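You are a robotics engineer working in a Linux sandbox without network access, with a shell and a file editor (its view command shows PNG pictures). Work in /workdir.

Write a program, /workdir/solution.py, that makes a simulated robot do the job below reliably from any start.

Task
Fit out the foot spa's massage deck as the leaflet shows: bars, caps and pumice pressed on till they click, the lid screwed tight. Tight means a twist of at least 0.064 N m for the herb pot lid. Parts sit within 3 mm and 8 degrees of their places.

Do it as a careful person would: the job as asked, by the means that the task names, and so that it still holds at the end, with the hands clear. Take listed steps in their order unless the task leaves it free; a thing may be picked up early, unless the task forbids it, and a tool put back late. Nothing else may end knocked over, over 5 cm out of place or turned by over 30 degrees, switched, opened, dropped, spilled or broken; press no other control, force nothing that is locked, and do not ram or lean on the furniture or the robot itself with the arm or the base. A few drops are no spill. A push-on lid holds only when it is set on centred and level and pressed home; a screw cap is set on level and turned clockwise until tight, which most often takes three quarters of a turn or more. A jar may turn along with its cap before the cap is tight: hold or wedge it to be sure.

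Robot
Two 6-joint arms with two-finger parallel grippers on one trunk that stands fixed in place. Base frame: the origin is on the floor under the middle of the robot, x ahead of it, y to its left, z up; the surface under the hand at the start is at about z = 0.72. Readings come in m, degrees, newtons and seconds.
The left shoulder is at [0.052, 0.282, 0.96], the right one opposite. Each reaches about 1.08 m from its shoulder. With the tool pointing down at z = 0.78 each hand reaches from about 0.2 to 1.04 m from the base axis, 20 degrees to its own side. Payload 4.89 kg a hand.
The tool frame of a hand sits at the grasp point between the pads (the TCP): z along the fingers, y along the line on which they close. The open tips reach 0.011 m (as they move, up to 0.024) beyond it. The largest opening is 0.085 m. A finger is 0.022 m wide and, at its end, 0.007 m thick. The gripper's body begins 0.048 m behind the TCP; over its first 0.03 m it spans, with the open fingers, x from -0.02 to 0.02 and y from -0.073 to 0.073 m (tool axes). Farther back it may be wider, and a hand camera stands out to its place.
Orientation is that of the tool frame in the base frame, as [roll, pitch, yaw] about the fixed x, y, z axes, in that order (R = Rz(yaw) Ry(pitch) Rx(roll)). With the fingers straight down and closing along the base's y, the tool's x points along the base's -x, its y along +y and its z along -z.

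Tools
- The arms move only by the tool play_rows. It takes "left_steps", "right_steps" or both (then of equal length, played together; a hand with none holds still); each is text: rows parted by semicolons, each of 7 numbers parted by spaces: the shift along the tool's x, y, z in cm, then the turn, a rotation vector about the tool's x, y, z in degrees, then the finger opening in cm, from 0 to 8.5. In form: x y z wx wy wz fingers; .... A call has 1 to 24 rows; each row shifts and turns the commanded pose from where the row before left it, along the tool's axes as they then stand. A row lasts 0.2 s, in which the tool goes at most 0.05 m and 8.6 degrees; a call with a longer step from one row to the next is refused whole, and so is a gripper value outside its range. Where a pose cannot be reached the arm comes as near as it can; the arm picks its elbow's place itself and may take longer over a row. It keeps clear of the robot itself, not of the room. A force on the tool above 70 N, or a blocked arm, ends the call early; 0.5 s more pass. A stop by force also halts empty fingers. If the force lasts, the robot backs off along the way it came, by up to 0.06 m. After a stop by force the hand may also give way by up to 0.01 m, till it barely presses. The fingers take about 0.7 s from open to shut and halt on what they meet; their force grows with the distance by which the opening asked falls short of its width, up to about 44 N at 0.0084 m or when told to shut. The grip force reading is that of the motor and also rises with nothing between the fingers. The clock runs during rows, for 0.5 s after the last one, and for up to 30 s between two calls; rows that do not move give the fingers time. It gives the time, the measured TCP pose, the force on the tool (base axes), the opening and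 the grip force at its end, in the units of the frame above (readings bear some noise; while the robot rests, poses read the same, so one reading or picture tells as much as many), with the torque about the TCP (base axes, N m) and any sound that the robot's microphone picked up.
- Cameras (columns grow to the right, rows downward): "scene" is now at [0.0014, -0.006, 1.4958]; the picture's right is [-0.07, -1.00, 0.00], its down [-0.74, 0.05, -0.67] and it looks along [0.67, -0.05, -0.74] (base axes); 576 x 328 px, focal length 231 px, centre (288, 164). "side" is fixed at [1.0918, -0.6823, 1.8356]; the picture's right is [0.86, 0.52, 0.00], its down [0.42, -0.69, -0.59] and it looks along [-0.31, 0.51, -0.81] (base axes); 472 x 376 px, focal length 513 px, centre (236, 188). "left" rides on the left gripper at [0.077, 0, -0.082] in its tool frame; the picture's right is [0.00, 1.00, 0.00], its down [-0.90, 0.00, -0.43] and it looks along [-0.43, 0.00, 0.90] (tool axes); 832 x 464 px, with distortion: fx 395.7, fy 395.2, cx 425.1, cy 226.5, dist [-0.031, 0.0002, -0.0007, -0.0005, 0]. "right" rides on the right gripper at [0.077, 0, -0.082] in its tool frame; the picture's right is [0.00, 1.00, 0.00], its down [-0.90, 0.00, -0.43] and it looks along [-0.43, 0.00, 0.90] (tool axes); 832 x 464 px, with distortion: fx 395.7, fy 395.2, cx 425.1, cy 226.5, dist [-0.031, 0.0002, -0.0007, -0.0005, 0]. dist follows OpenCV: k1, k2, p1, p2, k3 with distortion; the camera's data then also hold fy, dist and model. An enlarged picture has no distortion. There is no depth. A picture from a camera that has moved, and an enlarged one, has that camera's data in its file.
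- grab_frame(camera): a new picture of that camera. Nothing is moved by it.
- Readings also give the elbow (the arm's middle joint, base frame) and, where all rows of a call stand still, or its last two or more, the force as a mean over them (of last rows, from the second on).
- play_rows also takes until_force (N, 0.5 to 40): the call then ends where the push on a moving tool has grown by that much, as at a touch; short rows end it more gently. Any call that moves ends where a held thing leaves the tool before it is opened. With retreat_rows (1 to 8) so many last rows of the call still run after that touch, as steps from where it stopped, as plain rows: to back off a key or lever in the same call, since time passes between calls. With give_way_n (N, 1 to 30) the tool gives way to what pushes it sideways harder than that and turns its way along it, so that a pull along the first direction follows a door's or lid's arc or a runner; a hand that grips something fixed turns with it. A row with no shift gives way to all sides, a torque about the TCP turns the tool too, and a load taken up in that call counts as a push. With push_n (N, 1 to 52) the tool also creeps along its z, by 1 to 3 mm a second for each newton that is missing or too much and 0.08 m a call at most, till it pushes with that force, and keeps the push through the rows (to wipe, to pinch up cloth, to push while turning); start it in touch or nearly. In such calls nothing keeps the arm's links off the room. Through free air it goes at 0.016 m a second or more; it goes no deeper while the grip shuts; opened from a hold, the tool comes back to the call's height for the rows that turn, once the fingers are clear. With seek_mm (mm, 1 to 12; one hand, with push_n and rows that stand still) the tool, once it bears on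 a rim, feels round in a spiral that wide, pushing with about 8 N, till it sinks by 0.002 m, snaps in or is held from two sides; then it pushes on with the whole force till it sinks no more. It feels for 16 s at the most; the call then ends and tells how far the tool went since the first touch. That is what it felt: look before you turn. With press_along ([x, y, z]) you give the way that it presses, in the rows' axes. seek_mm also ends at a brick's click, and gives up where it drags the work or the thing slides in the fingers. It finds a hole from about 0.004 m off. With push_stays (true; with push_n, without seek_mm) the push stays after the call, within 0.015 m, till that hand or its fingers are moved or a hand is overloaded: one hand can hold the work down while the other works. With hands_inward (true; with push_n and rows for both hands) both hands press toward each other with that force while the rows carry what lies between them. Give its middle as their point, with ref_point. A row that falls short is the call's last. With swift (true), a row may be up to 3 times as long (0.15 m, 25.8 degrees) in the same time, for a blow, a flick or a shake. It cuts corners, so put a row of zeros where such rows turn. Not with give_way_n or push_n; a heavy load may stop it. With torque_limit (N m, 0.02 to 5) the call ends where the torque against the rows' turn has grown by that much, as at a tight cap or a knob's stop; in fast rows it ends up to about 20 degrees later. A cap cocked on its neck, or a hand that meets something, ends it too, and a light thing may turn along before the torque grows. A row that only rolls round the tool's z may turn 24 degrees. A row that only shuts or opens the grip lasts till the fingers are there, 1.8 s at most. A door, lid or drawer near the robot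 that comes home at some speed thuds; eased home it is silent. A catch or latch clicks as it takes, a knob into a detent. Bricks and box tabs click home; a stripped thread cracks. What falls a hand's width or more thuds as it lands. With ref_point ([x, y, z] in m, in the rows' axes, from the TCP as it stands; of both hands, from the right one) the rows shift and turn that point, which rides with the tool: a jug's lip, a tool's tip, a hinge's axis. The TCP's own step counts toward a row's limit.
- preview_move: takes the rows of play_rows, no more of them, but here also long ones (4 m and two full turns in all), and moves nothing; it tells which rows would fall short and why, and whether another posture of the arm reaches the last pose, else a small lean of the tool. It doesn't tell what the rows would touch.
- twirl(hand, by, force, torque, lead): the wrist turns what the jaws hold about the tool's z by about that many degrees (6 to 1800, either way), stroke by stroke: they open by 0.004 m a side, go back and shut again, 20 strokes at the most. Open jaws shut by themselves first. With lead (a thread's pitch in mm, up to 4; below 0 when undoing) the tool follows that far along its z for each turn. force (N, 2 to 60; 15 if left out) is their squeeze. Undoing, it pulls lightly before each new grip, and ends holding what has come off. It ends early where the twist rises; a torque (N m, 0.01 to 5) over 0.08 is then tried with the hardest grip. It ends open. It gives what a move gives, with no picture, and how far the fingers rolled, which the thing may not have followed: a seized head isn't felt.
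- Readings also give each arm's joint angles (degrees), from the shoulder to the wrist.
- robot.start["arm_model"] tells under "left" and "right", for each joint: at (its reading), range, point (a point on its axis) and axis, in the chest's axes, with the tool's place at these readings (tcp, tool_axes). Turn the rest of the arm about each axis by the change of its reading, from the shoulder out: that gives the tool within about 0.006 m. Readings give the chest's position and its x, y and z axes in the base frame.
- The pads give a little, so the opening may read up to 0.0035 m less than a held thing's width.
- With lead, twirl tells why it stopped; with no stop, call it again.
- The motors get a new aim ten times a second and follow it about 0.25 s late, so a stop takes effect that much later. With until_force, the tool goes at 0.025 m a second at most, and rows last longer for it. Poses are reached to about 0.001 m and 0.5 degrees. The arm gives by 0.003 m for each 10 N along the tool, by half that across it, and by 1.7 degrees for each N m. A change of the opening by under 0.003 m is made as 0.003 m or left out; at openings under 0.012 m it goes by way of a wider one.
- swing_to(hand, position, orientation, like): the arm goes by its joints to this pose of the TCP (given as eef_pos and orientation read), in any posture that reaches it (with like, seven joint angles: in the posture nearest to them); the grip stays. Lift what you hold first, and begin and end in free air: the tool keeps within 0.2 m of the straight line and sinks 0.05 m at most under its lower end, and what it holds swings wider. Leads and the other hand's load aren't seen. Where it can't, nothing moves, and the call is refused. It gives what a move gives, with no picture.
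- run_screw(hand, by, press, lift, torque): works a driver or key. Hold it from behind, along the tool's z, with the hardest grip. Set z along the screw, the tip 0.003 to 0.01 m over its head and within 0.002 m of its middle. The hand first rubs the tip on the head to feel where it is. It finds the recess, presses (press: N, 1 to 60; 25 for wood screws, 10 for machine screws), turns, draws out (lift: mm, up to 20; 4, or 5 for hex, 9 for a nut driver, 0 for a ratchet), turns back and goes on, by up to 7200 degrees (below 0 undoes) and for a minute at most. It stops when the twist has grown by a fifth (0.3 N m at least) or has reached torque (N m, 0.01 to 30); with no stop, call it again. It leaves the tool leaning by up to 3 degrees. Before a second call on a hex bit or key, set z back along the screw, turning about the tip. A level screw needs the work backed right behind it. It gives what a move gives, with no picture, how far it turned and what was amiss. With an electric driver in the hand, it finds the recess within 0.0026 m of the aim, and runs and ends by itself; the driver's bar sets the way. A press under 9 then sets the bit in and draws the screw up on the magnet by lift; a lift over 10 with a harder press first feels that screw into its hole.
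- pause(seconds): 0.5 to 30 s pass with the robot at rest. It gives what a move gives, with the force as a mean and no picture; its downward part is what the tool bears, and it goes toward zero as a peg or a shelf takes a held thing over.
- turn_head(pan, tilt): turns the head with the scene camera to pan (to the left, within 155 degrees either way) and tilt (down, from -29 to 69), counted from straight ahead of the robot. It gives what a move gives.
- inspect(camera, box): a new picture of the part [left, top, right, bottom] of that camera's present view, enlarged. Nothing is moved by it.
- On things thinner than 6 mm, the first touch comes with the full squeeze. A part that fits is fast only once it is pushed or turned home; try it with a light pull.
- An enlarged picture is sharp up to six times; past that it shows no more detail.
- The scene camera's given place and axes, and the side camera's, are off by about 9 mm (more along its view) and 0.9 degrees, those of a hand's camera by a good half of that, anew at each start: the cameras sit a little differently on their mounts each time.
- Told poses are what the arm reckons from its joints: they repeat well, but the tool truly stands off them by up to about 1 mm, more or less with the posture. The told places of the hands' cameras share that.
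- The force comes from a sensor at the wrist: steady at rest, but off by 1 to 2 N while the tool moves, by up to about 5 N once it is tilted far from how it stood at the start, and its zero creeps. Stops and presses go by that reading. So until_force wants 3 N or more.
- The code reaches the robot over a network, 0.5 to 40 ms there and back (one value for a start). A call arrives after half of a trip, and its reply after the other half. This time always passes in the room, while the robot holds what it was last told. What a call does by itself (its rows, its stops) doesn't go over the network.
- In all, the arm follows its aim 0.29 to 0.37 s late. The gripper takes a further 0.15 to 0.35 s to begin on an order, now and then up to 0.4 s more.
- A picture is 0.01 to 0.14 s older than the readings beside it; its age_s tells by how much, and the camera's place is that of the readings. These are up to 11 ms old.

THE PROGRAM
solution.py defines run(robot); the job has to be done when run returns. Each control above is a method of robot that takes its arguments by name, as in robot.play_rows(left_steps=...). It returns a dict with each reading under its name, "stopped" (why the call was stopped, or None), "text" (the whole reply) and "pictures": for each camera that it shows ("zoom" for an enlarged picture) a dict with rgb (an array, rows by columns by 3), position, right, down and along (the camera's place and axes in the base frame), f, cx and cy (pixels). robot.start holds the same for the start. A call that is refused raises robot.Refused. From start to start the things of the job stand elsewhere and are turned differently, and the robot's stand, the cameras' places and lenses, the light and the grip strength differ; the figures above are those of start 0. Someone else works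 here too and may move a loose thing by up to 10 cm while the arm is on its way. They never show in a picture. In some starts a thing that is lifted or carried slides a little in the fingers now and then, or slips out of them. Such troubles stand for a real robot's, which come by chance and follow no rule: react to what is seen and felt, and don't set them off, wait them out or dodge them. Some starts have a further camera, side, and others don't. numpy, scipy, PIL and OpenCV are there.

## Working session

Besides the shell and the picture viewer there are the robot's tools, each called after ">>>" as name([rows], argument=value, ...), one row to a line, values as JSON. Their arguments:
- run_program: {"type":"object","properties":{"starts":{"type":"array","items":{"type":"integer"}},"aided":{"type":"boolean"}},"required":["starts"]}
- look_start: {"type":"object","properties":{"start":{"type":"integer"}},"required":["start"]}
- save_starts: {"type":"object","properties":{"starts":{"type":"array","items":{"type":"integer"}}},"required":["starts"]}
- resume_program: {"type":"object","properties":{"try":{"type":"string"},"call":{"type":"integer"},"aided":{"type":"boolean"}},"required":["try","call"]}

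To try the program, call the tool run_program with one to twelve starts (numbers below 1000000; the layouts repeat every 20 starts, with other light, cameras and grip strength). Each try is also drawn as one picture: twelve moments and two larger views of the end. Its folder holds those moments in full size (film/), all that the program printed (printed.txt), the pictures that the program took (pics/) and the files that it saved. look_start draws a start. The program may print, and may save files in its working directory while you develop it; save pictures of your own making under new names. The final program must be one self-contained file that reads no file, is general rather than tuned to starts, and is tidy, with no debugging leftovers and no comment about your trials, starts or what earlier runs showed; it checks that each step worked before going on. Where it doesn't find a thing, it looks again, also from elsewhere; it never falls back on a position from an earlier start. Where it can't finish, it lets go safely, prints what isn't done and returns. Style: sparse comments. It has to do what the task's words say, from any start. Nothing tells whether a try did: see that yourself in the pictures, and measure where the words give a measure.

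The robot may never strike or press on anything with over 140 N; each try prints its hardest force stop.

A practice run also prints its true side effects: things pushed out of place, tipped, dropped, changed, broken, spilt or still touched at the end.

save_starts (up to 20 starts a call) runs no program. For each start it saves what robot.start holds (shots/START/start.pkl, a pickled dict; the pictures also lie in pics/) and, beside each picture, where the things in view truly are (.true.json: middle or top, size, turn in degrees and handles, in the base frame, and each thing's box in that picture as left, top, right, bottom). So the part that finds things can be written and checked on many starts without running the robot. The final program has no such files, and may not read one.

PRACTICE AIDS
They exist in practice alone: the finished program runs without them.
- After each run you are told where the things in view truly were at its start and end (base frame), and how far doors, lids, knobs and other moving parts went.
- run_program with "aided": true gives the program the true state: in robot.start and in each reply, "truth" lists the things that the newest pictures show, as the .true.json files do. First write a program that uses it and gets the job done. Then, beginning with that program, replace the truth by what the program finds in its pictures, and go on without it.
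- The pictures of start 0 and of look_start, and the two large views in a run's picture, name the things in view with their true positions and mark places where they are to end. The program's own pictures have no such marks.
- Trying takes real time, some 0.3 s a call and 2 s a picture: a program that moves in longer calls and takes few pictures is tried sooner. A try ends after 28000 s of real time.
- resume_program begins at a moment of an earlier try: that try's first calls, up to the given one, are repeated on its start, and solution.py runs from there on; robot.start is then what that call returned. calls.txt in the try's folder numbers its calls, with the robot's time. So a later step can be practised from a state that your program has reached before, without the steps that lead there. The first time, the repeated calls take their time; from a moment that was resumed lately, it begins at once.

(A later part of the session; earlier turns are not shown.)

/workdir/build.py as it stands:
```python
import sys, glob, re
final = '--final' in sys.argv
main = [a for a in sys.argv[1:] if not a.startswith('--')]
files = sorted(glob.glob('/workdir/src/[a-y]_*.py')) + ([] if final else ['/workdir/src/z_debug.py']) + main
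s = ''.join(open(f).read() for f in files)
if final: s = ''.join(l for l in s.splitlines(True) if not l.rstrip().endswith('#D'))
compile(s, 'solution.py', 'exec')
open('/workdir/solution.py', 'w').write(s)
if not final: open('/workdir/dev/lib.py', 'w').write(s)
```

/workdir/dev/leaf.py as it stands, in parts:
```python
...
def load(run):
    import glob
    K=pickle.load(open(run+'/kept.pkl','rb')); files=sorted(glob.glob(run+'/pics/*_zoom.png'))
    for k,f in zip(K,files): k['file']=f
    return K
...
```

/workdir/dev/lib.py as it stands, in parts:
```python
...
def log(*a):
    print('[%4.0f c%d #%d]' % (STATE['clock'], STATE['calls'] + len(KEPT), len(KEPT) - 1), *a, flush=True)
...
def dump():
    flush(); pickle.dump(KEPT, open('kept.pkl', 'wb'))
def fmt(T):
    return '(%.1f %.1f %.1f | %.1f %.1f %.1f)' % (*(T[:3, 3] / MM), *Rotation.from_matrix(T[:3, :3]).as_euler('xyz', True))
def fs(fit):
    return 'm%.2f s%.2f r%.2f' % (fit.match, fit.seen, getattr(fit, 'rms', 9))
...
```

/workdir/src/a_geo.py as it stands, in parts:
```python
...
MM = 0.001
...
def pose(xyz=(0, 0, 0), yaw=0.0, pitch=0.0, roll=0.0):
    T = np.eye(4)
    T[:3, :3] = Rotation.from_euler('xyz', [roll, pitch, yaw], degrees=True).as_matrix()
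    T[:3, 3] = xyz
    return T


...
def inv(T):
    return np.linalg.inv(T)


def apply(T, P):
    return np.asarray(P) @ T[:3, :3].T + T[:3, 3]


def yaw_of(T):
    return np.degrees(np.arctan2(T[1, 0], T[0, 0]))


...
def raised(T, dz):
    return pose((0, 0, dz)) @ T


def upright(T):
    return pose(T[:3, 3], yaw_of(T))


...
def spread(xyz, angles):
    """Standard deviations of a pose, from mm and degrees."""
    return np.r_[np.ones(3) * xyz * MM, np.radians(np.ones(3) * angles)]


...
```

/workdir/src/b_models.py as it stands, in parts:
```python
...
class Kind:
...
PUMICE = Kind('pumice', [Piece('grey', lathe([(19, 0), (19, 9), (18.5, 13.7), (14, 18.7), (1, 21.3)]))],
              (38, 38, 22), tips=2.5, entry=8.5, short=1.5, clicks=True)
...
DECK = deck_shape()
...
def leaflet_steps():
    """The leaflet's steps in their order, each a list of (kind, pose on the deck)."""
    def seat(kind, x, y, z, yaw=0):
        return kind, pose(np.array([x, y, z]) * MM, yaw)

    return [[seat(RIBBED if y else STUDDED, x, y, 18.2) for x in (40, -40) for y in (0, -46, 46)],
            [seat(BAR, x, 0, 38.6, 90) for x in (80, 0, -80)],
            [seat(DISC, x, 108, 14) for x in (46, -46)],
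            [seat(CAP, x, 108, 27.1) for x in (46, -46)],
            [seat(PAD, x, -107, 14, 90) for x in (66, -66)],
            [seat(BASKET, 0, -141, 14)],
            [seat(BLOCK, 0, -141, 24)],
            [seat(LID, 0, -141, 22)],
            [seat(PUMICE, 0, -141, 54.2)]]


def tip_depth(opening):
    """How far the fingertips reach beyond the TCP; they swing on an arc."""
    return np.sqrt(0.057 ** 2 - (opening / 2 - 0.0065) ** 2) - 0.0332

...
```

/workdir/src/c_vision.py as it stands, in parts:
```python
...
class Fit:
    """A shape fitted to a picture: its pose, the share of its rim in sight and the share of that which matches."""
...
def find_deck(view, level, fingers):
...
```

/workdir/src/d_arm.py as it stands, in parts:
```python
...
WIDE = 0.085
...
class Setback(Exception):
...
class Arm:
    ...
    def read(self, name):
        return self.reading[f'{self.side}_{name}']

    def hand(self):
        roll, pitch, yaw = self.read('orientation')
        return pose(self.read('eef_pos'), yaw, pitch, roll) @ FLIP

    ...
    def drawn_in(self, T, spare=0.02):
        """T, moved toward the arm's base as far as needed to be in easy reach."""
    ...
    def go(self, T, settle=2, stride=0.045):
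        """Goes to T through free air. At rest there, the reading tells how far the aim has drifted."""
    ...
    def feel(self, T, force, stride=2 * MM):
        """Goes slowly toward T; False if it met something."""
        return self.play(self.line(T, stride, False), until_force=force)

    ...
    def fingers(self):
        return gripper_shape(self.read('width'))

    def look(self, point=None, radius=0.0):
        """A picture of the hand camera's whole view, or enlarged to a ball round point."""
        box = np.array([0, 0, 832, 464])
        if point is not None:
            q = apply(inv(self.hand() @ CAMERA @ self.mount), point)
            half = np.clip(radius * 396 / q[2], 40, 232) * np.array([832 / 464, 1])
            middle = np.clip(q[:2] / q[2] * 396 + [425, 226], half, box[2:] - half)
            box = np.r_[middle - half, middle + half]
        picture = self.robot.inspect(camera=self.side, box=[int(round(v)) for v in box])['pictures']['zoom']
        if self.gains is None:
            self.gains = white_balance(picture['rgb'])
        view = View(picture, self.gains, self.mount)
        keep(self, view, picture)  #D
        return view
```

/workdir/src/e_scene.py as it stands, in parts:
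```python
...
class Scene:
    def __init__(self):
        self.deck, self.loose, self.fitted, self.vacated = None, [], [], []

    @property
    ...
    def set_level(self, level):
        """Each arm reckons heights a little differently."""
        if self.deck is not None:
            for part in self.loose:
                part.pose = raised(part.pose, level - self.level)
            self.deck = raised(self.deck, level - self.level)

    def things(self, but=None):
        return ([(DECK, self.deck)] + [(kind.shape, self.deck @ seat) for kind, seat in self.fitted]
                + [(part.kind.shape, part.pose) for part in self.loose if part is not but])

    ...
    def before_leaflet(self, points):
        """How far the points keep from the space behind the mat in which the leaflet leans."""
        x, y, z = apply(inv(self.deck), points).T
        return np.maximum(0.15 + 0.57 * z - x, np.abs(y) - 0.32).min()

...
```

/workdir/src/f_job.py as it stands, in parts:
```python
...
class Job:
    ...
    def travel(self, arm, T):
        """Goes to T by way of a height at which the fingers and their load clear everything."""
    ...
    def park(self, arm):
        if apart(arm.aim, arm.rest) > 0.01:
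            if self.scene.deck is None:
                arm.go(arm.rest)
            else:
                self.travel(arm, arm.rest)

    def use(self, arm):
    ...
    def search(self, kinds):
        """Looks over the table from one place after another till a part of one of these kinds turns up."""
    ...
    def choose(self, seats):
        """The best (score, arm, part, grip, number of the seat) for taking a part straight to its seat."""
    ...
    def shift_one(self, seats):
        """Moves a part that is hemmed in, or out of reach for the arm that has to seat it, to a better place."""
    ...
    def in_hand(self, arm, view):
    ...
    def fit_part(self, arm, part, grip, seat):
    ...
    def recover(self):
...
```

```bash
cd /workdir && cat src/f_job.py
```

```text
# ---------------------------------------------------------------- the job

def grips_on(kind, for_seating):
    """(cost, the hand's pose in the part's frame, the width gripped), the best first."""
    def grip(cost, shift=0.0, rise=0.0, pitch=0, across=False):
        width = kind.length if across else kind.width
        return (cost, pose((shift, 0, kind.tips + rise), 90 * across, pitch) @ pose((0, 0, tip_depth(width))), width)

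    rise = kind.height - kind.tips - (0.013 if kind in ROLLERS else 0.003)
    grips = [grip(0, kind.shift), grip(3, kind.shift, min(rise, 0.005))]
    if not for_seating:
        grips = [grip(0), grip(2, pitch=-20), grip(3, rise=rise), grip(4, rise=rise, pitch=-20)]
        grips += [grip(3, k * kind.length / 4) for k in (-1, 1) if kind.length > 0.06]
        grips += [grip(1, across=True)] * (kind is PAD)
    return grips


def turns_of(kind):
    return range(0, 360, 15) if kind.round else (0, 180)


class Job:
    def __init__(self, robot):
        self.robot, self.scene, self.busy = robot, Scene(), None
        self.arms = [Arm(robot, side) for side in ('right', 'left')]
        STATE['ctx'] = lambda: (self.scene.deck, [(p.kind.name, p.pose) for p in self.scene.loose], [(k.name, s) for k, s in self.scene.fitted])  #D

    # ------------------------------------------------------------ getting about and looking

    def travel(self, arm, T):
        """Goes to T by way of a height at which the fingers and their load clear everything."""
        hang = max(0.024, T[2, 3] - arm.load.foot(T) if arm.load else 0)
        floor = self.scene.top() + 0.01 + hang
        if arm.aim[2, 3] < floor - 0.005:
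            arm.go(raised(arm.aim, floor - arm.aim[2, 3]), 0)
        arm.go(raised(T, max(floor - T[2, 3], 0)))
        if T[2, 3] < floor - MM and not arm.feel(T, 6, 4 * MM):
            raise Setback('the hand met something on its way down')

    def park(self, arm):
        if apart(arm.aim, arm.rest) > 0.01:
            if self.scene.deck is None:
                arm.go(arm.rest)
            else:
                self.travel(arm, arm.rest)

    def use(self, arm):
        if arm is self.busy:
            return
        self.park(self.arms[arm is self.arms[0]])
        known = arm.level is not None
        if not known:
            self.get_bearings(arm)
        self.busy = arm
        self.scene.set_level(arm.level)
        if known:
            self.survey(arm)

    def get_bearings(self, arm):
        """Finds the deck, and from several views of it how the camera sits on its mount."""
        side, fingers = np.sign(arm.base[1]), arm.fingers()
        for x, y in ((0.55, 0.12), (0.42, 0.05), (0.55, -0.08), (0.6, 0.3)):
            arm.go(pose((x, y * side, 1.08)))
            views = [arm.look()]
            deck = find_deck(views[0], 0.725, fingers)
            if deck is None:
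                continue
            deck = upright(deck)
            for yaw, height in ((-70, 0.15), (0, 0.11), (70, 0.15)):
                arm.go(arm.drawn_in(pose((deck @ PLATE)[:3, 3] + [0, 0, height], yaw * side) @ pose((-0.02, 0, 0))))
                views.append(arm.look())
            mount, deck, quality = calibrate(views, deck, fingers)
            log(arm.side, 'mount', fmt(mount), 'deck', fmt(deck), '%.2f' % quality)  #D
            if quality > 0.5:
                arm.mount, arm.level = mount, deck[2, 3]
                self.scene.set_level(arm.level)
                self.scene.deck = upright(deck)
                for view in views:
                    self.scene.notice(view, fingers, KINDS)
                return
        raise Setback('the deck was not found')

    def glance(self, arm, kinds=KINDS):
        view = arm.look()
        self.scene.notice(view, arm.fingers(), kinds)
        return view

    def survey(self, arm):
        """Takes the deck's pose anew from a view of all of it."""
        scene, arm.asked = self.scene, WIDE
        self.travel(arm, arm.drawn_in(pose(apply(scene.deck, (-0.04, -0.015, 0.19)))))
        view = arm.look()
        others = scene.things()[1:] + [(arm.fingers(), view.hand)]
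        fit = Fit(view, DECK, scene.deck, spread([5, 5, 0.01], [0.01, 0.01, 2]), others, 5 * MM)
        log('  survey', fs(fit), fmt(fit.pose))  #D
        if fit.match > 0.4:
            scene.deck = upright(fit.pose)
        return view

    def search(self, kinds):
        """Looks over the table from one place after another till a part of one of these kinds turns up."""
        for x, y, z, yaw in ((-0.2, 0.16, 0.24, 0), (-0.2, -0.16, 0.24, 0), (-0.03, -0.2, 0.2, 0), (-0.03, 0.2, 0.2, 0),
                             (-0.05, 0.1, 0.22, 90), (-0.1, 0.1, 0.22, -110), (-0.05, -0.1, 0.22, -90), (-0.1, -0.1, 0.22, 110)):
            arm = self.arms[y > 0]
            self.use(arm)
            arm.asked = WIDE
            self.travel(arm, arm.drawn_in(self.scene.deck @ pose((x, y, z), yaw)))
            self.glance(arm)
            if any(part.kind in kinds for part in self.scene.loose):
                return
        raise Setback(f'no {kinds[0].name} was found')

    # ------------------------------------------------------------ choosing

    def stance(self, arm, kind, T, grip, margins=(9, 6, 4, 2.5), but=None):
        """(score, turn, opening) of the best way to stand about a part at T; the score is below zero if it is tight."""
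        best = (-np.inf, 0, WIDE)
        for turn in turns_of(kind):
            H = T @ pose(yaw=turn) @ grip[1]
            spare = min(arm.spare_reach(H), arm.spare_reach(raised(H, 0.07)))
            for margin in margins if spare > 0.003 else ():
                opening = min(grip[2] + 2 * margin * MM, WIDE)
                room = self.scene.room(apply(H, gripper_points(opening)), but) / MM
                score = 5 + min(room, margin - 1, 6) - 20 * (room < 0.3) + 100 * min(spare, 0.03) - abs(yaw_of(H)) / 90
                best = max(best, (score, turn, opening))
                if room > margin - 1:
                    break
        return best

    def seating_score(self, arm, kind, seat, grip):
        score = self.stance(arm, kind, raised(self.scene.deck @ seat, kind.short), grip, (3,))[0]
        return max(score, 0) if np.isfinite(score) else score

    def choose(self, seats):
        """The best (score, arm, part, grip, number of the seat) for taking a part straight to its seat."""
        options = []
        for arm in self.arms:
            for part in self.scene.loose:
                mine = [i for i, (kind, _) in enumerate(seats) if kind is part.kind]
                for grip in grips_on(part.kind, True) if mine else ():
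                    score = self.stance(arm, part.kind, part.pose, grip, but=part)[0] - grip[0]
                    if score > 0:
                        options += [(score + self.seating_score(arm, *seats[i], grip) + 3 * (arm is self.busy) - 0.3 * i, arm, part, grip, i)
                                    for i in mine]
                    if score > 8:
                        break
        return max((option for option in options if option[0] > 0), key=lambda option: option[0], default=None)

    def free_spot(self, arm, part, grip, takers):
        """(score, pose) of a clear place on the mat where this arm can put the part and one of takers can take it."""
        kind, scene = part.kind, self.scene
        spots = [scene.deck @ pose((x, y, 0), yaw) for x in np.arange(-0.19, 0.11, 0.02) for y in np.arange(-0.3, 0.31, 0.02)
                 for yaw in ((0,) if kind.round else (0, 90)) if x < -0.11 or y < -0.19]
        spots += [upright(T) for other, T in scene.vacated if other.length == kind.length]
        body = np.array([(a * (kind.length + 0.015 * (kind in ROLLERS)), b * kind.width, 0.007)
                         for a in np.linspace(-0.5, 0.5, 7) for b in (-0.5, 0, 0.5)])
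        spots = [T for T in spots if apply(inv(scene.deck) @ T, body)[:, 0].min() > -0.212
                 and min(arm.spare_reach(pose(T[:3, 3] + [0, 0, 0.1])), max(a.spare_reach(pose(T[:3, 3] + [0, 0, 0.1])) for a in takers)) > 0.005]
        rooms = [scene.room(apply(T, body), part, 0.025) - 0.03 * apart(T, part.pose) for T in spots]
        best = (-np.inf, None)
        for i in np.argsort(rooms)[::-1][:10]:
            put, turn, _ = self.stance(arm, kind, spots[i], grip, (4,), part)
            take = max(self.stance(taker, kind, spots[i], grips_on(kind, True)[0], but=part)[0] for taker in takers)
            score = min(put, take) + rooms[i] / MM / 2
            if score > best[0]:
                best = (score, spots[i] @ pose(yaw=turn))
        return best

    def takers(self, kind, seats):
        return [arm for arm in self.arms
                if any(k is kind and self.seating_score(arm, k, seat, grips_on(k, True)[0]) >= 0 for k, seat in seats)]

    def shift_one(self, seats):
        """Moves a part that is hemmed in, or out of reach for the arm that has to seat it, to a better place."""
        options = [(self.stance(arm, part.kind, part.pose, grip, but=part)[0] - grip[0], arm, part, grip)
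                   for part in self.scene.loose if any(part.kind is kind for kind, _ in seats)
                   for arm in self.arms for grip in grips_on(part.kind, False)]
        for score, arm, part, grip in sorted(options, key=lambda option: -option[0]):
            takers = self.takers(part.kind, seats)
            spot = self.free_spot(arm, part, grip, takers)[1] if takers and np.isfinite(score) else None
            if spot is not None:
                log('== shift', arm.side, part.kind.name, '%.1f' % score, fmt(part.pose), fmt(grip[1]), '->', fmt(spot))  #D
                self.pick(arm, part, grip, score > 0)
                return self.put_down(arm, spot, inv(grip[1]))
        raise Setback(f'no {seats[0][0].name} is within reach')

    # ------------------------------------------------------------ taking a part

    def pick(self, arm, part, grip, needs_room=True):
        kind, scene = part.kind, self.scene
        self.use(arm)
        _, turn, arm.asked = self.stance(arm, kind, part.pose, grip, but=part)
        before = part.pose
        self.travel(arm, arm.drawn_in(raised(part.pose @ pose(yaw=turn) @ grip[1], 0.065) @ pose((0.005 if kind is BAR else 0.025, 0, 0)), 0.003))
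        above = self.glance(arm)
        if part not in scene.loose or apart(before, part.pose) > 0.012:
            raise Setback(f'the {kind.name} is not where it was')
        score, turn, arm.asked = self.stance(arm, kind, part.pose, grip, but=part)
        log('look', fmt(part.pose), '%.1f' % score, turn, arm.asked)  #D
        if score < (0 if needs_room else -100):
            raise Setback(f'there is no room to take the {kind.name}')
        T = upright(part.pose @ pose(yaw=turn))
        H = T @ grip[1]
        arm.go(raised(H, 0.05))
        if not arm.play(arm.line(H, 4 * MM, False) + [H], until_force=6):
            raise Setback(f'a finger met something at the {kind.name}')
        view = arm.look()
        fit = Fit(view, kind.shape, T, spread([6, 6, 0.01], [0.01, 0.01, 0.01 if kind.round else 3]),
                  scene.things(part) + [(arm.fingers(), view.hand)], 6 * MM, kind.rough)
        middle = apply(T, (0, 0, kind.height / 2))
        slants = [(middle - v.cam[:3, 3])[:2] / (v.cam[2, 3] - middle[2]) for v in (above, view)]
        error = (fit.pose - T)[:2, 3] @ (slants[1] - slants[0]) / np.sum((slants[1] - slants[0]) ** 2)
        log('  around', fs(fit), 'vs above', fmt(inv(T) @ fit.pose), 'z error %.1f' % (error / MM))  #D
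        if fit.match < 0.5 or apart(fit.pose, T) > 0.008:
            raise Setback(f'the {kind.name} is not between the fingers')
        if abs(error) > 0.003:
            part.pose = pose((*(-error * slants[0]), error)) @ part.pose
            raise Setback(f'the {kind.name} stands at another height')
        arm.grip(grip[2] - kind.squeeze, 2)
        log('  grip', forces(arm))  #D
        if not arm.holds() or abs(arm.read('width') - grip[2] + 0.001) > 0.004:
            raise Setback(f'the grip on the {kind.name} failed')
        scene.loose.remove(part)
        scene.vacated.append((kind, part.pose))
        part.pose = inv(grip[1])
        part.pose[:3, 3] = apply(inv(view.hand), fit.pose[:3, 3]) * [1, 0, 1]
        arm.load, arm.clicked = part, False
        log('  load', fmt(part.pose))  #D

    def in_hand(self, arm, view):
        kind, held = arm.load.kind, arm.load.pose
        others = [(arm.fingers(), view.hand)]
        turn = 0.01 if kind.round else 1
        fit = Fit(view, kind.shape, view.hand @ held, spread([3, 1, 0.01], [0.1, 0.1, turn]), others, 3 * MM, kind.rough)
        free = Fit(view, kind.shape, fit.pose, spread([5, 1, 5], [1, 8, turn]), others, 4 * MM, kind.rough)
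        log('  held', fs(fit), fmt(inv(view.hand) @ fit.pose), 'free', fs(free), fmt(inv(view.hand) @ free.pose), forces(arm)[-10:])  #D
        if fit.match < 0.45 or apart(inv(view.hand) @ fit.pose, held) > 1.1 * MM or free.match > fit.match + 0.2:
            arm.load.pose = inv(view.hand) @ free.pose
            raise Setback(f'the {kind.name} has slid in the fingers')
        return inv(view.hand) @ fit.pose

    def let_go(self, arm, margin=3 * MM):
        arm.load = None
        arm.grip(arm.read('width') + 0.001 + 2 * margin, 2)
        arm.go(raised(arm.aim, 0.05), 0)

    def put_down(self, arm, spot, grip):
        part = arm.load
        H = spot @ inv(grip)
        H[2, 3] += spot[2, 3] - part.foot(H)
        self.travel(arm, raised(H, 0.012))
        arm.feel(raised(H, -0.012), 4, 1.5 * MM)
        part.pose = spot
        self.let_go(arm, 4 * MM)
        self.scene.loose.append(part)

    # ------------------------------------------------------------ seating it

    def offer(self, arm, seat):
        """Brings the held part just over its seat, guided by pictures; gives the hand's pose for the part at home."""
        scene, part = self.scene, arm.load
        kind, over = part.kind, part.kind.entry + 0.005
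        self.travel(arm, raised(scene.deck @ seat @ inv(part.pose), over))
        if not arm.holds():
            raise Setback(f'the {kind.name} slipped out')
        view = arm.look()
        part.pose = self.in_hand(arm, view)
        others = scene.things()[1:] + [(arm.fingers(), view.hand), (kind.shape, view.hand @ part.pose)]
        deck = Fit(view, DECK, scene.deck, spread([0.07, 0.07, 0.01], [0.01, 0.01, 0.03]), others, 1.3 * MM)
        log('  deck', fs(deck), fmt(deck.pose), 'at seat', fmt(inv(scene.deck @ seat) @ deck.pose @ seat))  #D
        home = upright(deck.pose) @ seat @ inv(part.pose)
        arm.go(raised(home, over))
        return home

    def lower(self, arm, home):
        """Lowers the held part into its seat. Where it meets the rim, it is lifted and tried a little aside."""
        kind = arm.load.kind
        deepest = kind.short if kind is BLOCK else -0.003
        for aside in ((0, 0), (1, 0), (-1, 0), (0, 1), (0, -1), (2, 0), (-2, 0)):
            T = home @ pose((*np.array(aside) * MM, 0))
            if any(aside):
                arm.go(raised(T, arm.hand()[2, 3] - T[2, 3] + 0.003))
            arm.feel(raised(T, deepest), 4, 1.5 * MM)
            gap = arm.hand()[2, 3] - home[2, 3] - kind.short
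            log('  gap', aside, '%.1f' % (gap / MM), fmt(inv(home) @ arm.hand()), forces(arm))  #D
            if not arm.holds():
                raise Setback(f'the {kind.name} slipped out')
            if gap < (3 if kind is LID else 2) * MM:
                return
            arm.go(raised(arm.aim, 0.003), 0)
        raise Setback(f'the {kind.name} does not go into its seat')

    def press(self, arm, kind, seat):
        """Presses a part home with the shut fingertips."""
        top = pose(apply(self.scene.deck @ seat, (0, 0, kind.height + tip_depth(0))), yaw_of(arm.aim))
        arm.asked = 0.0
        arm.go(raised(top, 0.03), 0)
        arm.go(raised(top, 0.012))
        arm.feel(raised(top, -0.003), 4, 1.5 * MM)
        log('  tips touch %.1f' % ((arm.hand()[2, 3] - top[2, 3]) / MM), forces(arm))  #D
        for force in (30, 50, 52):
            if not arm.clicked:
                gap = arm.push(force, 6) - top[2, 3]
                log('  press', force, '%.1f' % (gap / MM))  #D
        arm.go(raised(arm.aim, 0.03), 0)
        if not arm.clicked:
            raise Setback(f'the {kind.name} did not click')

    def screw(self, arm, home):
        for _ in range(4):
            arm.reading = self.robot.twirl(hand=arm.side, by=720, force=20, torque=0.12, lead=3)
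            arm.aim, arm.asked = arm.hand(), arm.read('width')
            extra(arm.reading)  #D
            log('  twirl', fmt(inv(home) @ arm.hand()), forces(arm), {k: v for k, v in arm.reading.items() if k not in KNOWN and not k.startswith(('left', 'right'))})  #D
            if float(re.search(r'fingers rolled: *(-?[\d.]+)', arm.reading['text']).group(1)) < 15:
                return
        raise Setback('the lid does not come tight')

    def is_seated(self, arm, view, kind, seat):
        scene = self.scene
        T = scene.deck @ seat
        others = [thing for thing in scene.things() if not np.allclose(thing[1], T)] + [(arm.fingers(), view.hand)]
        fit = Fit(view, kind.shape, T, spread([3, 3, 0.01], [0.01, 0.01, 0.01 if kind.round else 2]), others, 4 * MM, kind.rough)
        log('  seated', kind.name, fs(fit), fmt(inv(T) @ fit.pose))  #D
        return fit.match > 0.6 and apart(fit.pose, T) < 0.003

    def fit_part(self, arm, part, grip, seat):
        kind = part.kind
        log('==', arm.side, kind.name, fmt(part.pose), '->', fmt(seat), grip[0])  #D
        self.pick(arm, part, grip)
        turn = self.stance(arm, kind, raised(self.scene.deck @ seat, kind.short), grip, (3,))[1]
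        home = self.offer(arm, seat @ pose(yaw=turn))
        self.lower(arm, home)
        if kind is LID:
            arm.load = None
            self.screw(arm, home)
            arm.go(raised(arm.aim, 0.05), 0)
        else:
            self.let_go(arm)
        if kind.clicks:
            self.press(arm, kind, seat)
        self.scene.fitted.append((kind, seat))
        if not self.is_seated(arm, self.survey(arm), kind, seat):
            self.scene.fitted.pop()
            raise Setback(f'the {kind.name} is not seen in its seat')

    def recover(self):
        arm = self.busy
        if arm.load and arm.holds():
            part = arm.load
            grip = (0, inv(upright(part.pose)), part.kind.width)
            spot = self.free_spot(arm, Part(part.kind, arm.aim), grip, self.arms)[1]
            self.put_down(arm, spot, inv(grip[1]))
        elif arm.load or arm.holds():
            self.let_go(arm)
        T = upright(arm.aim)
        T[2, 3] = self.scene.level + 0.16
        arm.go(raised(arm.aim, T[2, 3] - arm.aim[2, 3]), 0)
        arm.asked = WIDE
        arm.go(arm.drawn_in(T @ pose((-0.02, 0, 0))))
        self.glance(arm)

    def fit_out(self):
        self.use(self.arms[0])
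        self.use(self.arms[1])
        for seats in leaflet_steps():
            tries = 3 * len(seats) + 4
            while seats:
                tries -= 1
                if tries < 0:
                    return
                try:
                    choice = self.choose(seats)
                    if choice:
                        _, arm, part, grip, i = choice
                        self.fit_part(arm, part, grip, seats[i][1])
                        del seats[i]
                    elif any(part.kind is kind for part in self.scene.loose for kind, _ in seats):
                        self.shift_one(seats)
                    else:
                        self.search([kind for kind, _ in seats])
                except Setback as setback:
                    log('SETBACK', setback)  #D
                    try:
                        self.recover()
                    except Setback as again:
                        log('SETBACK AGAIN', again)  #D
                        self.recover()


def run(robot):
    job = Job(robot)
    try:
        job.fit_out()
        for arm in job.arms:
            job.park(arm)
    finally:  #D
        dump()  #D
```

```bash
cd /workdir && cat dev/brief.sh dev/show.py && ls runs | tail -8 && nproc && free -g
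```

```text
#!/bin/bash
# brief.sh RUNDIR : one line per notable event
grep -E "==|SETBACK|gap|seated|heard|tips touch|press [0-9]|off aim|Error|Trace|stopped" $1/printed.txt | grep -v ": touch$" | sed -E 's/ T\[[^]]*\]//; s/ \| -?0\.0 -?0\.0 / | /g' | cut -c1-${2:-125}
import sys; sys.path.insert(0,'dev')
from leaf import *
import glob
def show(run,ids,out='pics/m1.png',cols=2,scale=1.0,marks=True,crop=None):
    run=glob.glob(f'runs/{run}*')[0] if not run.startswith('runs') else run
    K=load(run); ims=[]
    for i in ids:
        k=K[i]; im=cv2.imread(k['file']); 
        if crop: im=im[crop[1]:crop[3],crop[0]:crop[2]]
        im=cv2.resize(im,None,fx=scale,fy=scale,interpolation=cv2.INTER_CUBIC if scale>1 else cv2.INTER_AREA)
        if marks:
            for uv,g in k.get('marks',[]):
                for u,o in zip(np.float32(uv),g):
                    u=(u-(crop[:2] if crop else 0)+.5)*scale-.5
                    if np.isfinite(u).all(): cv2.circle(im,(int(round(u[0])),int(round(u[1]))),0,(0,255,0) if o else (0,0,255),1 if scale<1.5 else 2)
        cv2.putText(im,'#%d'%i,(3,16),0,.6,(0,255,255),2); ims.append(im)
    mont(ims,out,cols); return K
if __name__=='__main__':
    import argparse
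    p=argparse.ArgumentParser(); p.add_argument('run'); p.add_argument('ids',type=int,nargs='+'); p.add_argument('-c',type=int,default=2); p.add_argument('-s',type=float,default=1.0)
    p.add_argument('-n',action='store_true'); p.add_argument('-v',action='store_true'); p.add_argument('-b',type=int,nargs=4); a=p.parse_args()
    K=show(a.run,a.ids,cols=a.c,scale=a.s,marks=not a.n,crop=a.b)
    if a.v:
        for i in a.ids: print(i,*K[i].get('notes',[]),sep='\n  ')
007_start0
007_start11
007_start12
007_start5
008_start0
009_start0
009_start11
009_start5
2
               total        used        free      shared  buff/cache   available
Mem:               3           0           3           0           0           3
Swap:              0           0           0
```

```bash
cd /workdir && grep -n -B6 -A3 -E "gap (18|7\.|8\.)" runs/009_start0/printed.txt | cut -c1-220 | head -70
```

```text
(no output)
```

```bash
cd /workdir && grep -n -B2 -A1 -E "gap" runs/009_start0/printed.txt | cut -c1-200 | head -90; ls runs/009_start0
```

```text
11-[  66 c29 #11]   miss (-0.3 0.7 0.5 | -0.1 0.3 -0.0)
12-[  72 c31 #11]    ~ stopped in row 19 (left hand): touch
13:[  72 c31 #11]   gap (0.3 -0.1 -1.5 | 0.1 -0.1 0.1) F[-0.1  0.   0.4] T[ 0.04 -0.02  0.02] w25.2 g18
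14-[  77 c35 #12]   deck m0.76 s0.62 r0.09 (745.7 -49.4 730.0 | -0.0 -0.0 0.1)
--
32-[ 113 c60 #20]   miss (-0.1 0.6 -1.3 | 0.0 -0.0 0.1)
33-[ 120 c62 #20]    ~ stopped in row 20 (left hand): touch
34:[ 120 c62 #20]   gap (-0.2 0.1 -0.5 | -0.0 -0.1 -0.1) F[-0.1 -0.2  0.6] T[ 0.04 -0.04  0.  ] w25.2 g17
35-[ 124 c66 #21]   deck m0.76 s0.58 r0.09 (745.7 -49.4 730.0 | 0.0 -0.0 0.1)
--
53-[ 158 c90 #29]   miss (-0.4 -0.1 -0.3 | 0.1 0.2 -0.1)
54-[ 161 c92 #29]    ~ stopped in row 8 (left hand): touch
55:[ 161 c92 #29]   gap (0.7 -0.4 18.2 | -0.1 -0.2 0.1) F[-0.6 -0.5  0.9] T[ 0.06 -0.02  0.  ] w25.6 g16
56-[ 166 c96 #30]   deck m0.73 s0.59 r0.09 (745.5 -49.8 730.1 | -0.0 -0.0 0.1)
--
66-[ 182 c107 #34]   miss (-0.2 0.7 -0.3 | 0.0 -0.0 -0.0)
67-[ 188 c109 #34]    ~ stopped in row 19 (left hand): touch
68:[ 188 c109 #34]   gap (-0.1 -0.0 0.3 | -0.0 -0.0 0.0) F[-0.4  0.2  1.1] T[ 0.   -0.03 -0.01] w25.2 g17
69-[ 193 c113 #35]   deck m0.85 s0.89 r0.10 (745.9 -49.9 729.9 | 0.0 -0.0 0.1)
--
79-[ 212 c124 #39]   miss (0.2 0.7 0.5 | -0.0 0.2 0.3)
80-[ 218 c126 #39]    ~ stopped in row 19 (left hand): touch
81:[ 218 c126 #39]   gap (-0.2 0.4 -0.6 | 0.0 -0.3 0.3) F[-0.3 -0.4  0.8] T[ 0.05 -0.04  0.01] w25.2 g16
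82-[ 222 c130 #40]   deck m0.84 s0.87 r0.06 (745.7 -49.7 729.9 | 0.0 -0.0 0.1)
--
92-[ 241 c141 #44]   miss (-0.1 1.1 -1.2 | 0.1 0.1 -0.4)
93-[ 247 c143 #44]    ~ stopped in row 20 (left hand): touch
94:[ 247 c143 #44]   gap (0.6 -0.0 -1.9 | -0.1 -0.1 -0.0) F[0.  0.4 1.1] T[0.   0.   0.03] w25.2 g17
95-[ 252 c147 #45]   deck m0.81 s0.81 r0.05 (745.8 -49.7 730.0 | -0.0 -0.0 0.1)
--
105-[ 269 c158 #49]   miss (-0.5 0.2 -0.6 | 0.1 0.2 -0.2)
106-[ 273 c160 #49]    ~ stopped in row 11 (left hand): touch
107:[ 273 c160 #49]   gap (0.0 0.2 1.1 | -0.0 -0.0 0.1) F[-0.6  0.8  1.2] T[-0.06 -0.06  0.01] w16.0 g30
108-[ 282 c165 #49]    ~ stopped in row 11 (left hand): touch
--
128-[ 309 c184 #54]   miss (0.1 0.4 -0.2 | 0.2 -0.1 0.1)
129-[ 314 c186 #54]    ~ stopped in row 11 (left hand): touch
130:[ 314 c186 #54]   gap (-0.6 0.2 0.2 | 0.2 0.0 -0.1) F[ 0.2 -0.2  1.1] T[-0.02  0.04  0.01] w16.0 g30
131-[ 323 c191 #54]    ~ stopped in row 12 (left hand): touch
--
151-[ 350 c210 #59]   miss (-0.7 0.3 -0.6 | -0.0 0.1 0.1)
152-[ 354 c212 #59]    ~ stopped in row 11 (left hand): touch
153:[ 354 c212 #59]   gap (0.0 -0.0 0.8 | -0.0 -0.1 -0.1) F[-0.1 -0.1  0.8] T[ 0.01 -0.06 -0.02] w16.0 g31
154-[ 363 c217 #59]    ~ stopped in row 12 (left hand): touch
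--
173-[ 392 c235 #64]   miss (0.3 0.6 -0.1 | 0.2 0.0 -0.1)
174-[ 398 c237 #64]    ~ stopped in row 20 (left hand): touch
175:[ 398 c237 #64]   gap (0.3 -0.0 -0.9 | 0.3 -0.0 0.1) F[-0.4 -0.1  0.9] T[ 0.01 -0.04 -0.02] w47.6 g17
176-[ 403 c241 #65]   deck m0.71 s0.25 r0.07 (746.0 -49.8 730.0 | 0.0 0.0 0.1)
--
186-[ 418 c252 #69]   miss (0.3 0.4 -0.5 | 0.2 0.1 0.0)
187-[ 425 c254 #69]    ~ stopped in row 21 (left hand): touch
188:[ 425 c254 #69]   gap (-0.4 0.4 -0.8 | -0.2 -0.1 0.0) F[-0.5 -0.5  0.5] T[ 0.07 -0.08  0.01] w48.0 g18
189-[ 429 c258 #70]   deck m0.83 s0.53 r0.06 (746.0 -49.8 730.0 | 0.0 0.0 0.1)
--
199-[ 446 c269 #74]   miss (0.6 0.8 -0.2 | -0.1 -0.1 0.1)
200-[ 450 c271 #74]    ~ stopped in row 7 (left hand): touch
201:[ 450 c271 #74]   gap (-0.5 -0.3 7.1 | 0.2 0.1 -0.0) F[-0.9  0.1 -0.4] T[ 0.07 -0.02 -0.01] w18.4 g21
202-[ 459 c276 #74]    ~ stopped in row 12 (left hand): touch
--
222-[ 486 c295 #79]   miss (0.0 0.5 -0.9 | -0.0 0.1 0.0)
223-[ 489 c297 #79]    ~ stopped in row 7 (left hand): touch
224:[ 489 c297 #79]   gap (-0.7 -0.0 8.5 | 0.0 -0.1 0.0) F[-0.4  0.2  0.1] T[-0.03 -0.03 -0.02] w18.4 g21
225-[ 498 c302 #79]    ~ stopped in row 12 (left hand): touch
--
244-[ 528 c320 #84]   miss (-0.1 0.4 0.8 | -0.1 0.1 0.1)
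245-[ 532 c322 #84]    ~ stopped in row 9 (left hand): touch
246:[ 532 c322 #84]   gap (0.4 -0.5 -0.9 | 0.1 -0.0 -0.1) F[-0.1 -0.1  0.6] T[-0.01  0.   -0.03] w33.6 g7
247-[ 536 c326 #85]   deck m0.83 s0.54 r0.06 (746.4 -50.1 730.2 | -0.0 -0.0 0.0)
--
258-[ 564 c340 #89]   miss (0.5 -1.1 -0.4 | 0.2 0.1 0.0)
259-[ 568 c342 #89]    ~ stopped in row 9 (right hand): touch
260:[ 568 c342 #89]   gap (0.2 0.5 0.1 | 0.2 -0.2 -0.0) F[0.8 0.8 1.2] T[-0.1   0.13  0.01] w33.2 g8
261-[ 572 c346 #90]   deck m0.63 s0.23 r0.07 (745.7 -50.8 728.2 | 0.0 -0.0 -0.1)
--
271-[ 590 c357 #94]   miss (0.0 0.2 0.4 | -0.0 0.3 0.2)
272-[ 596 c359 #94]    ~ stopped in row 18 (right hand): touch
273:[ 596 c359 #94]   gap (0.3 -0.1 0.1 | 0.1 0.2 0.3) F[ 0.6 -0.2  1.7] T[0.05 0.12 0.  ] w39.2 g17
274-[ 600 c363 #95]   deck m0.79 s0.36 r0.05 (745.7 -50.6 728.2 | 0.0 0.0 -0.1)
--
283-[ 614 c374 #99]   deck m0.75 s0.22 r0.08 (746.3 -50.7 728.2 | 0.0 0.0 -0.2)
284-[ 614 c374 #99]   miss (0.2 0.6 -0.3 | 0.1 0.1 -0.3)
285:[ 619 c376 #99]   gap (0.2 -0.2 2.6 | -0.1 -0.1 -0.2) F[0.8 0.5 0.4] T[-0.07  0.12  0.01] w28.0 g17
286-[ 624 c380 #100]   deck m0.79 s0.35 r0.05 (745.8 -50.5 728.2 | -0.0 0.0 -0.1)
--
296-[ 639 c391 #104]   miss (0.2 0.1 -0.3 | 0.4 -0.1 -0.1)
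297-[ 645 c393 #104]    ~ stopped in row 19 (right hand): touch
298:[ 645 c393 #104]   gap (0.3 -0.1 13.1 | -0.3 0.1 0.1) F[-0.1  0.8  1.2] T[-0.09  0.03 -0.01] w55.2 g21
299-[ 695 c394 #104]    ~ fingers rolled: 626.0 | strokes: 6 | stopped: the twist at the wrist rose to the torque asked for
--
calls.txt
film
film.png
kept.pkl
pics
printed.txt
solution.py
```

```bash
cd /workdir && python3 - <<'EOF'
import re
p='src/f_job.py'; s=open(p).read()

s=s.replace('''        """Takes the deck's pose anew from a view of all of it."""
        scene, arm.asked = self.scene, WIDE
        self.travel(arm, arm.drawn_in(pose(apply(scene.deck, (-0.04, -0.015, 0.19)))))
        view = arm.look()
        others = scene.things()[1:] + [(arm.fingers(), view.hand)]
        fit = Fit(view, DECK, scene.deck, spread([5, 5, 0.01], [0.01, 0.01, 2]), others, 5 * MM)
        log('  survey', fs(fit), fmt(fit.pose))  #D
        if fit.match > 0.4:
            scene.deck = upright(fit.pose)
        return view
''','''        """Takes the deck's pose anew from a view of all of it."""
        scene = self.scene
        arm.asked = arm.asked if arm.load else WIDE
        for height in (0.19, 0.19, 0.3, 0.19):
            self.travel(arm, arm.drawn_in(pose(apply(scene.deck, (-0.04, -0.015, height)))))
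            view = arm.look()
            others = scene.things()[1:] + arm.things(view)
            fit = Fit(view, DECK, scene.deck, spread([5, 5, 0.01], [0.01, 0.01, 2]), others, 5 * MM)
            log('  survey', fs(fit), fmt(fit.pose))  #D
            if fit.match > 0.4:
                scene.deck = upright(fit.pose)
                return view
            deck = find_deck(view, scene.level, arm.fingers())
            if deck is not None:
                scene.deck = pose((*deck[:2, 3], scene.level), yaw_of(deck))
        raise Setback('the deck was not found')
''')

s=s.replace('''                self.scene.deck = upright(deck)
                for view in views:''','''                self.scene.deck = upright(deck)
                if self.scene.mat is None:
                    self.scene.mat = self.scene.deck
                for view in views:''')
s=s.replace("arm.drawn_in(self.scene.deck @ pose((x, y, z), yaw))","arm.drawn_in(self.scene.mat @ pose((x, y, z), yaw))")
s=s.replace("spots = [scene.deck @ pose((x, y, 0), yaw)","spots = [scene.mat @ pose((x, y, 0), yaw)")
s=s.replace("apply(inv(scene.deck) @ T, body)","apply(inv(scene.mat) @ T, body)")

s=s.replace('''        for aside in ((0, 0), (1, 0), (-1, 0), (0, 1), (0, -1), (2, 0), (-2, 0)):
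            T = home @ pose((*np.array(aside) * MM, 0))
            if any(aside):
                arm.go(raised(T, arm.hand()[2, 3] - T[2, 3] + 0.003))
            arm.feel(raised(T, deepest), 4, 1.5 * MM)
''','''        for k, aside in enumerate(((0, 0), (0, 0), (1, 0), (-1, 0), (0, 1), (0, -1), (2, 0), (-2, 0))):
            T = home @ pose((*np.array(aside) * MM, 0))
            if k > 1:
                arm.go(raised(arm.aim, 0.003), 0)
                arm.go(raised(T, arm.aim[2, 3] - T[2, 3]))
            arm.feel(raised(T, deepest), 8 if k else 4, 1.5 * MM)
''')
s=s.replace('''                return
            arm.go(raised(arm.aim, 0.003), 0)
        raise Setback(f'the {kind.name} does not go into its seat')''','''                return
        raise Setback(f'the {kind.name} does not go into its seat')''')

a=s.index("    def fit_out(self):")
s=s[:a]+'''    def advance(self):
        """Does the next thing that the leaflet calls for."""
        for arm in self.arms:
            if arm.level is None:
                self.use(arm)
        seats = self.scene.open_seats()
        choice = self.choose(seats)
        if choice:
            _, arm, part, grip, i = choice
            self.fit_part(arm, part, grip, seats[i][1])
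        elif any(part.kind is kind for part in self.scene.loose for kind, _ in seats):
            self.shift_one(seats)
        else:
            self.search([kind for kind, _ in seats])

    def fit_out(self):
        most, tries, troubled = 0, 0, False
        while self.scene.open_seats() and tries < 12:
            try:
                if troubled:
                    self.recover()
                troubled = False
                self.advance()
            except (Setback, self.robot.Refused) as setback:
                log('SETBACK', setback)  #D
                print(f'Setback: {setback}.')
                troubled = True
            count = len(self.scene.fitted)
            most, tries = max(most, count), 0 if count > most else tries + 1

    def withdraw(self):
        for action in (self.recover, *(lambda arm=arm: self.park(arm) for arm in self.arms))[not (self.busy and self.busy.holds()):]:
            try:
                action()
            except (Setback, self.robot.Refused) as setback:
                print(f'Setback: {setback}.')


def run(robot):
    job = Job(robot)
    try:  #D
        job.fit_out()
        job.withdraw()
    finally:  #D
        dump()  #D
    missing = [kind.name for step in STEPS for kind, seat in step if not job.scene.holds(seat)]
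    print('Not fitted: ' + ', '.join(missing) if missing else 'The deck is fitted out.')
'''
s=s.replace('''        arm = self.busy
        if arm.load and arm.holds():''','''        arm = self.busy
        if arm is None:
            return
        if arm.load and arm.holds():''')
s=s.replace('''        view = arm.look()
        part.pose = self.in_hand(arm, view)
        others = scene.things()[1:] + [(arm.fingers(), view.hand), (kind.shape, view.hand @ part.pose)]
''','''        view = arm.look()
        part.pose = self.in_hand(arm, view)
        others = scene.things()[1:] + arm.things(view)
''')
open(p,'w').write(s)

p='src/d_arm.py'; s=open(p).read()
s=s.replace('''    def look(self, point=None''','''    def things(self, view):
        """The fingers and their load, as they stand in the picture."""
        return [(self.fingers(), view.hand)] + ([(self.load.kind.shape, view.hand @ self.load.pose)] if self.load else [])

    def look(self, point=None''')
open(p,'w').write(s)

p='src/e_scene.py'; s=open(p).read()
s=s.replace('''        self.deck, self.loose, self.fitted, self.vacated = None, [], [], []
''','''        self.deck, self.mat = None, None   # the mat's frame is the deck's as it first stood
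        self.loose, self.fitted, self.vacated = [], [], []
''')
s=s.replace('''            self.deck = raised(self.deck, level - self.level)
''','''            self.mat = raised(self.mat, level - self.level)
            self.deck = raised(self.deck, level - self.level)

    def holds(self, seat):
        return any(seat is taken for _, taken in self.fitted)

    def open_seats(self):
        """The empty seats of the first step that isn't done."""
        steps = ([(kind, seat) for kind, seat in step if not self.holds(seat)] for step in STEPS)
        return next((seats for seats in steps if seats), [])
''')
s=s.replace("x, y, z = apply(inv(self.deck), points).T","x, y, z = apply(inv(self.mat), points).T")
open(p,'w').write(s)

p='src/b_models.py'; s=open(p).read()
s=s.replace('''            [seat(PUMICE, 0, -141, 54.2)]]

''','''            [seat(PUMICE, 0, -141, 54.2)]]


STEPS = leaflet_steps()

''')
open(p,'w').write(s)
EOF
python3 build.py && python3 -c "import solution" && echo ok
```

```text
ok
```

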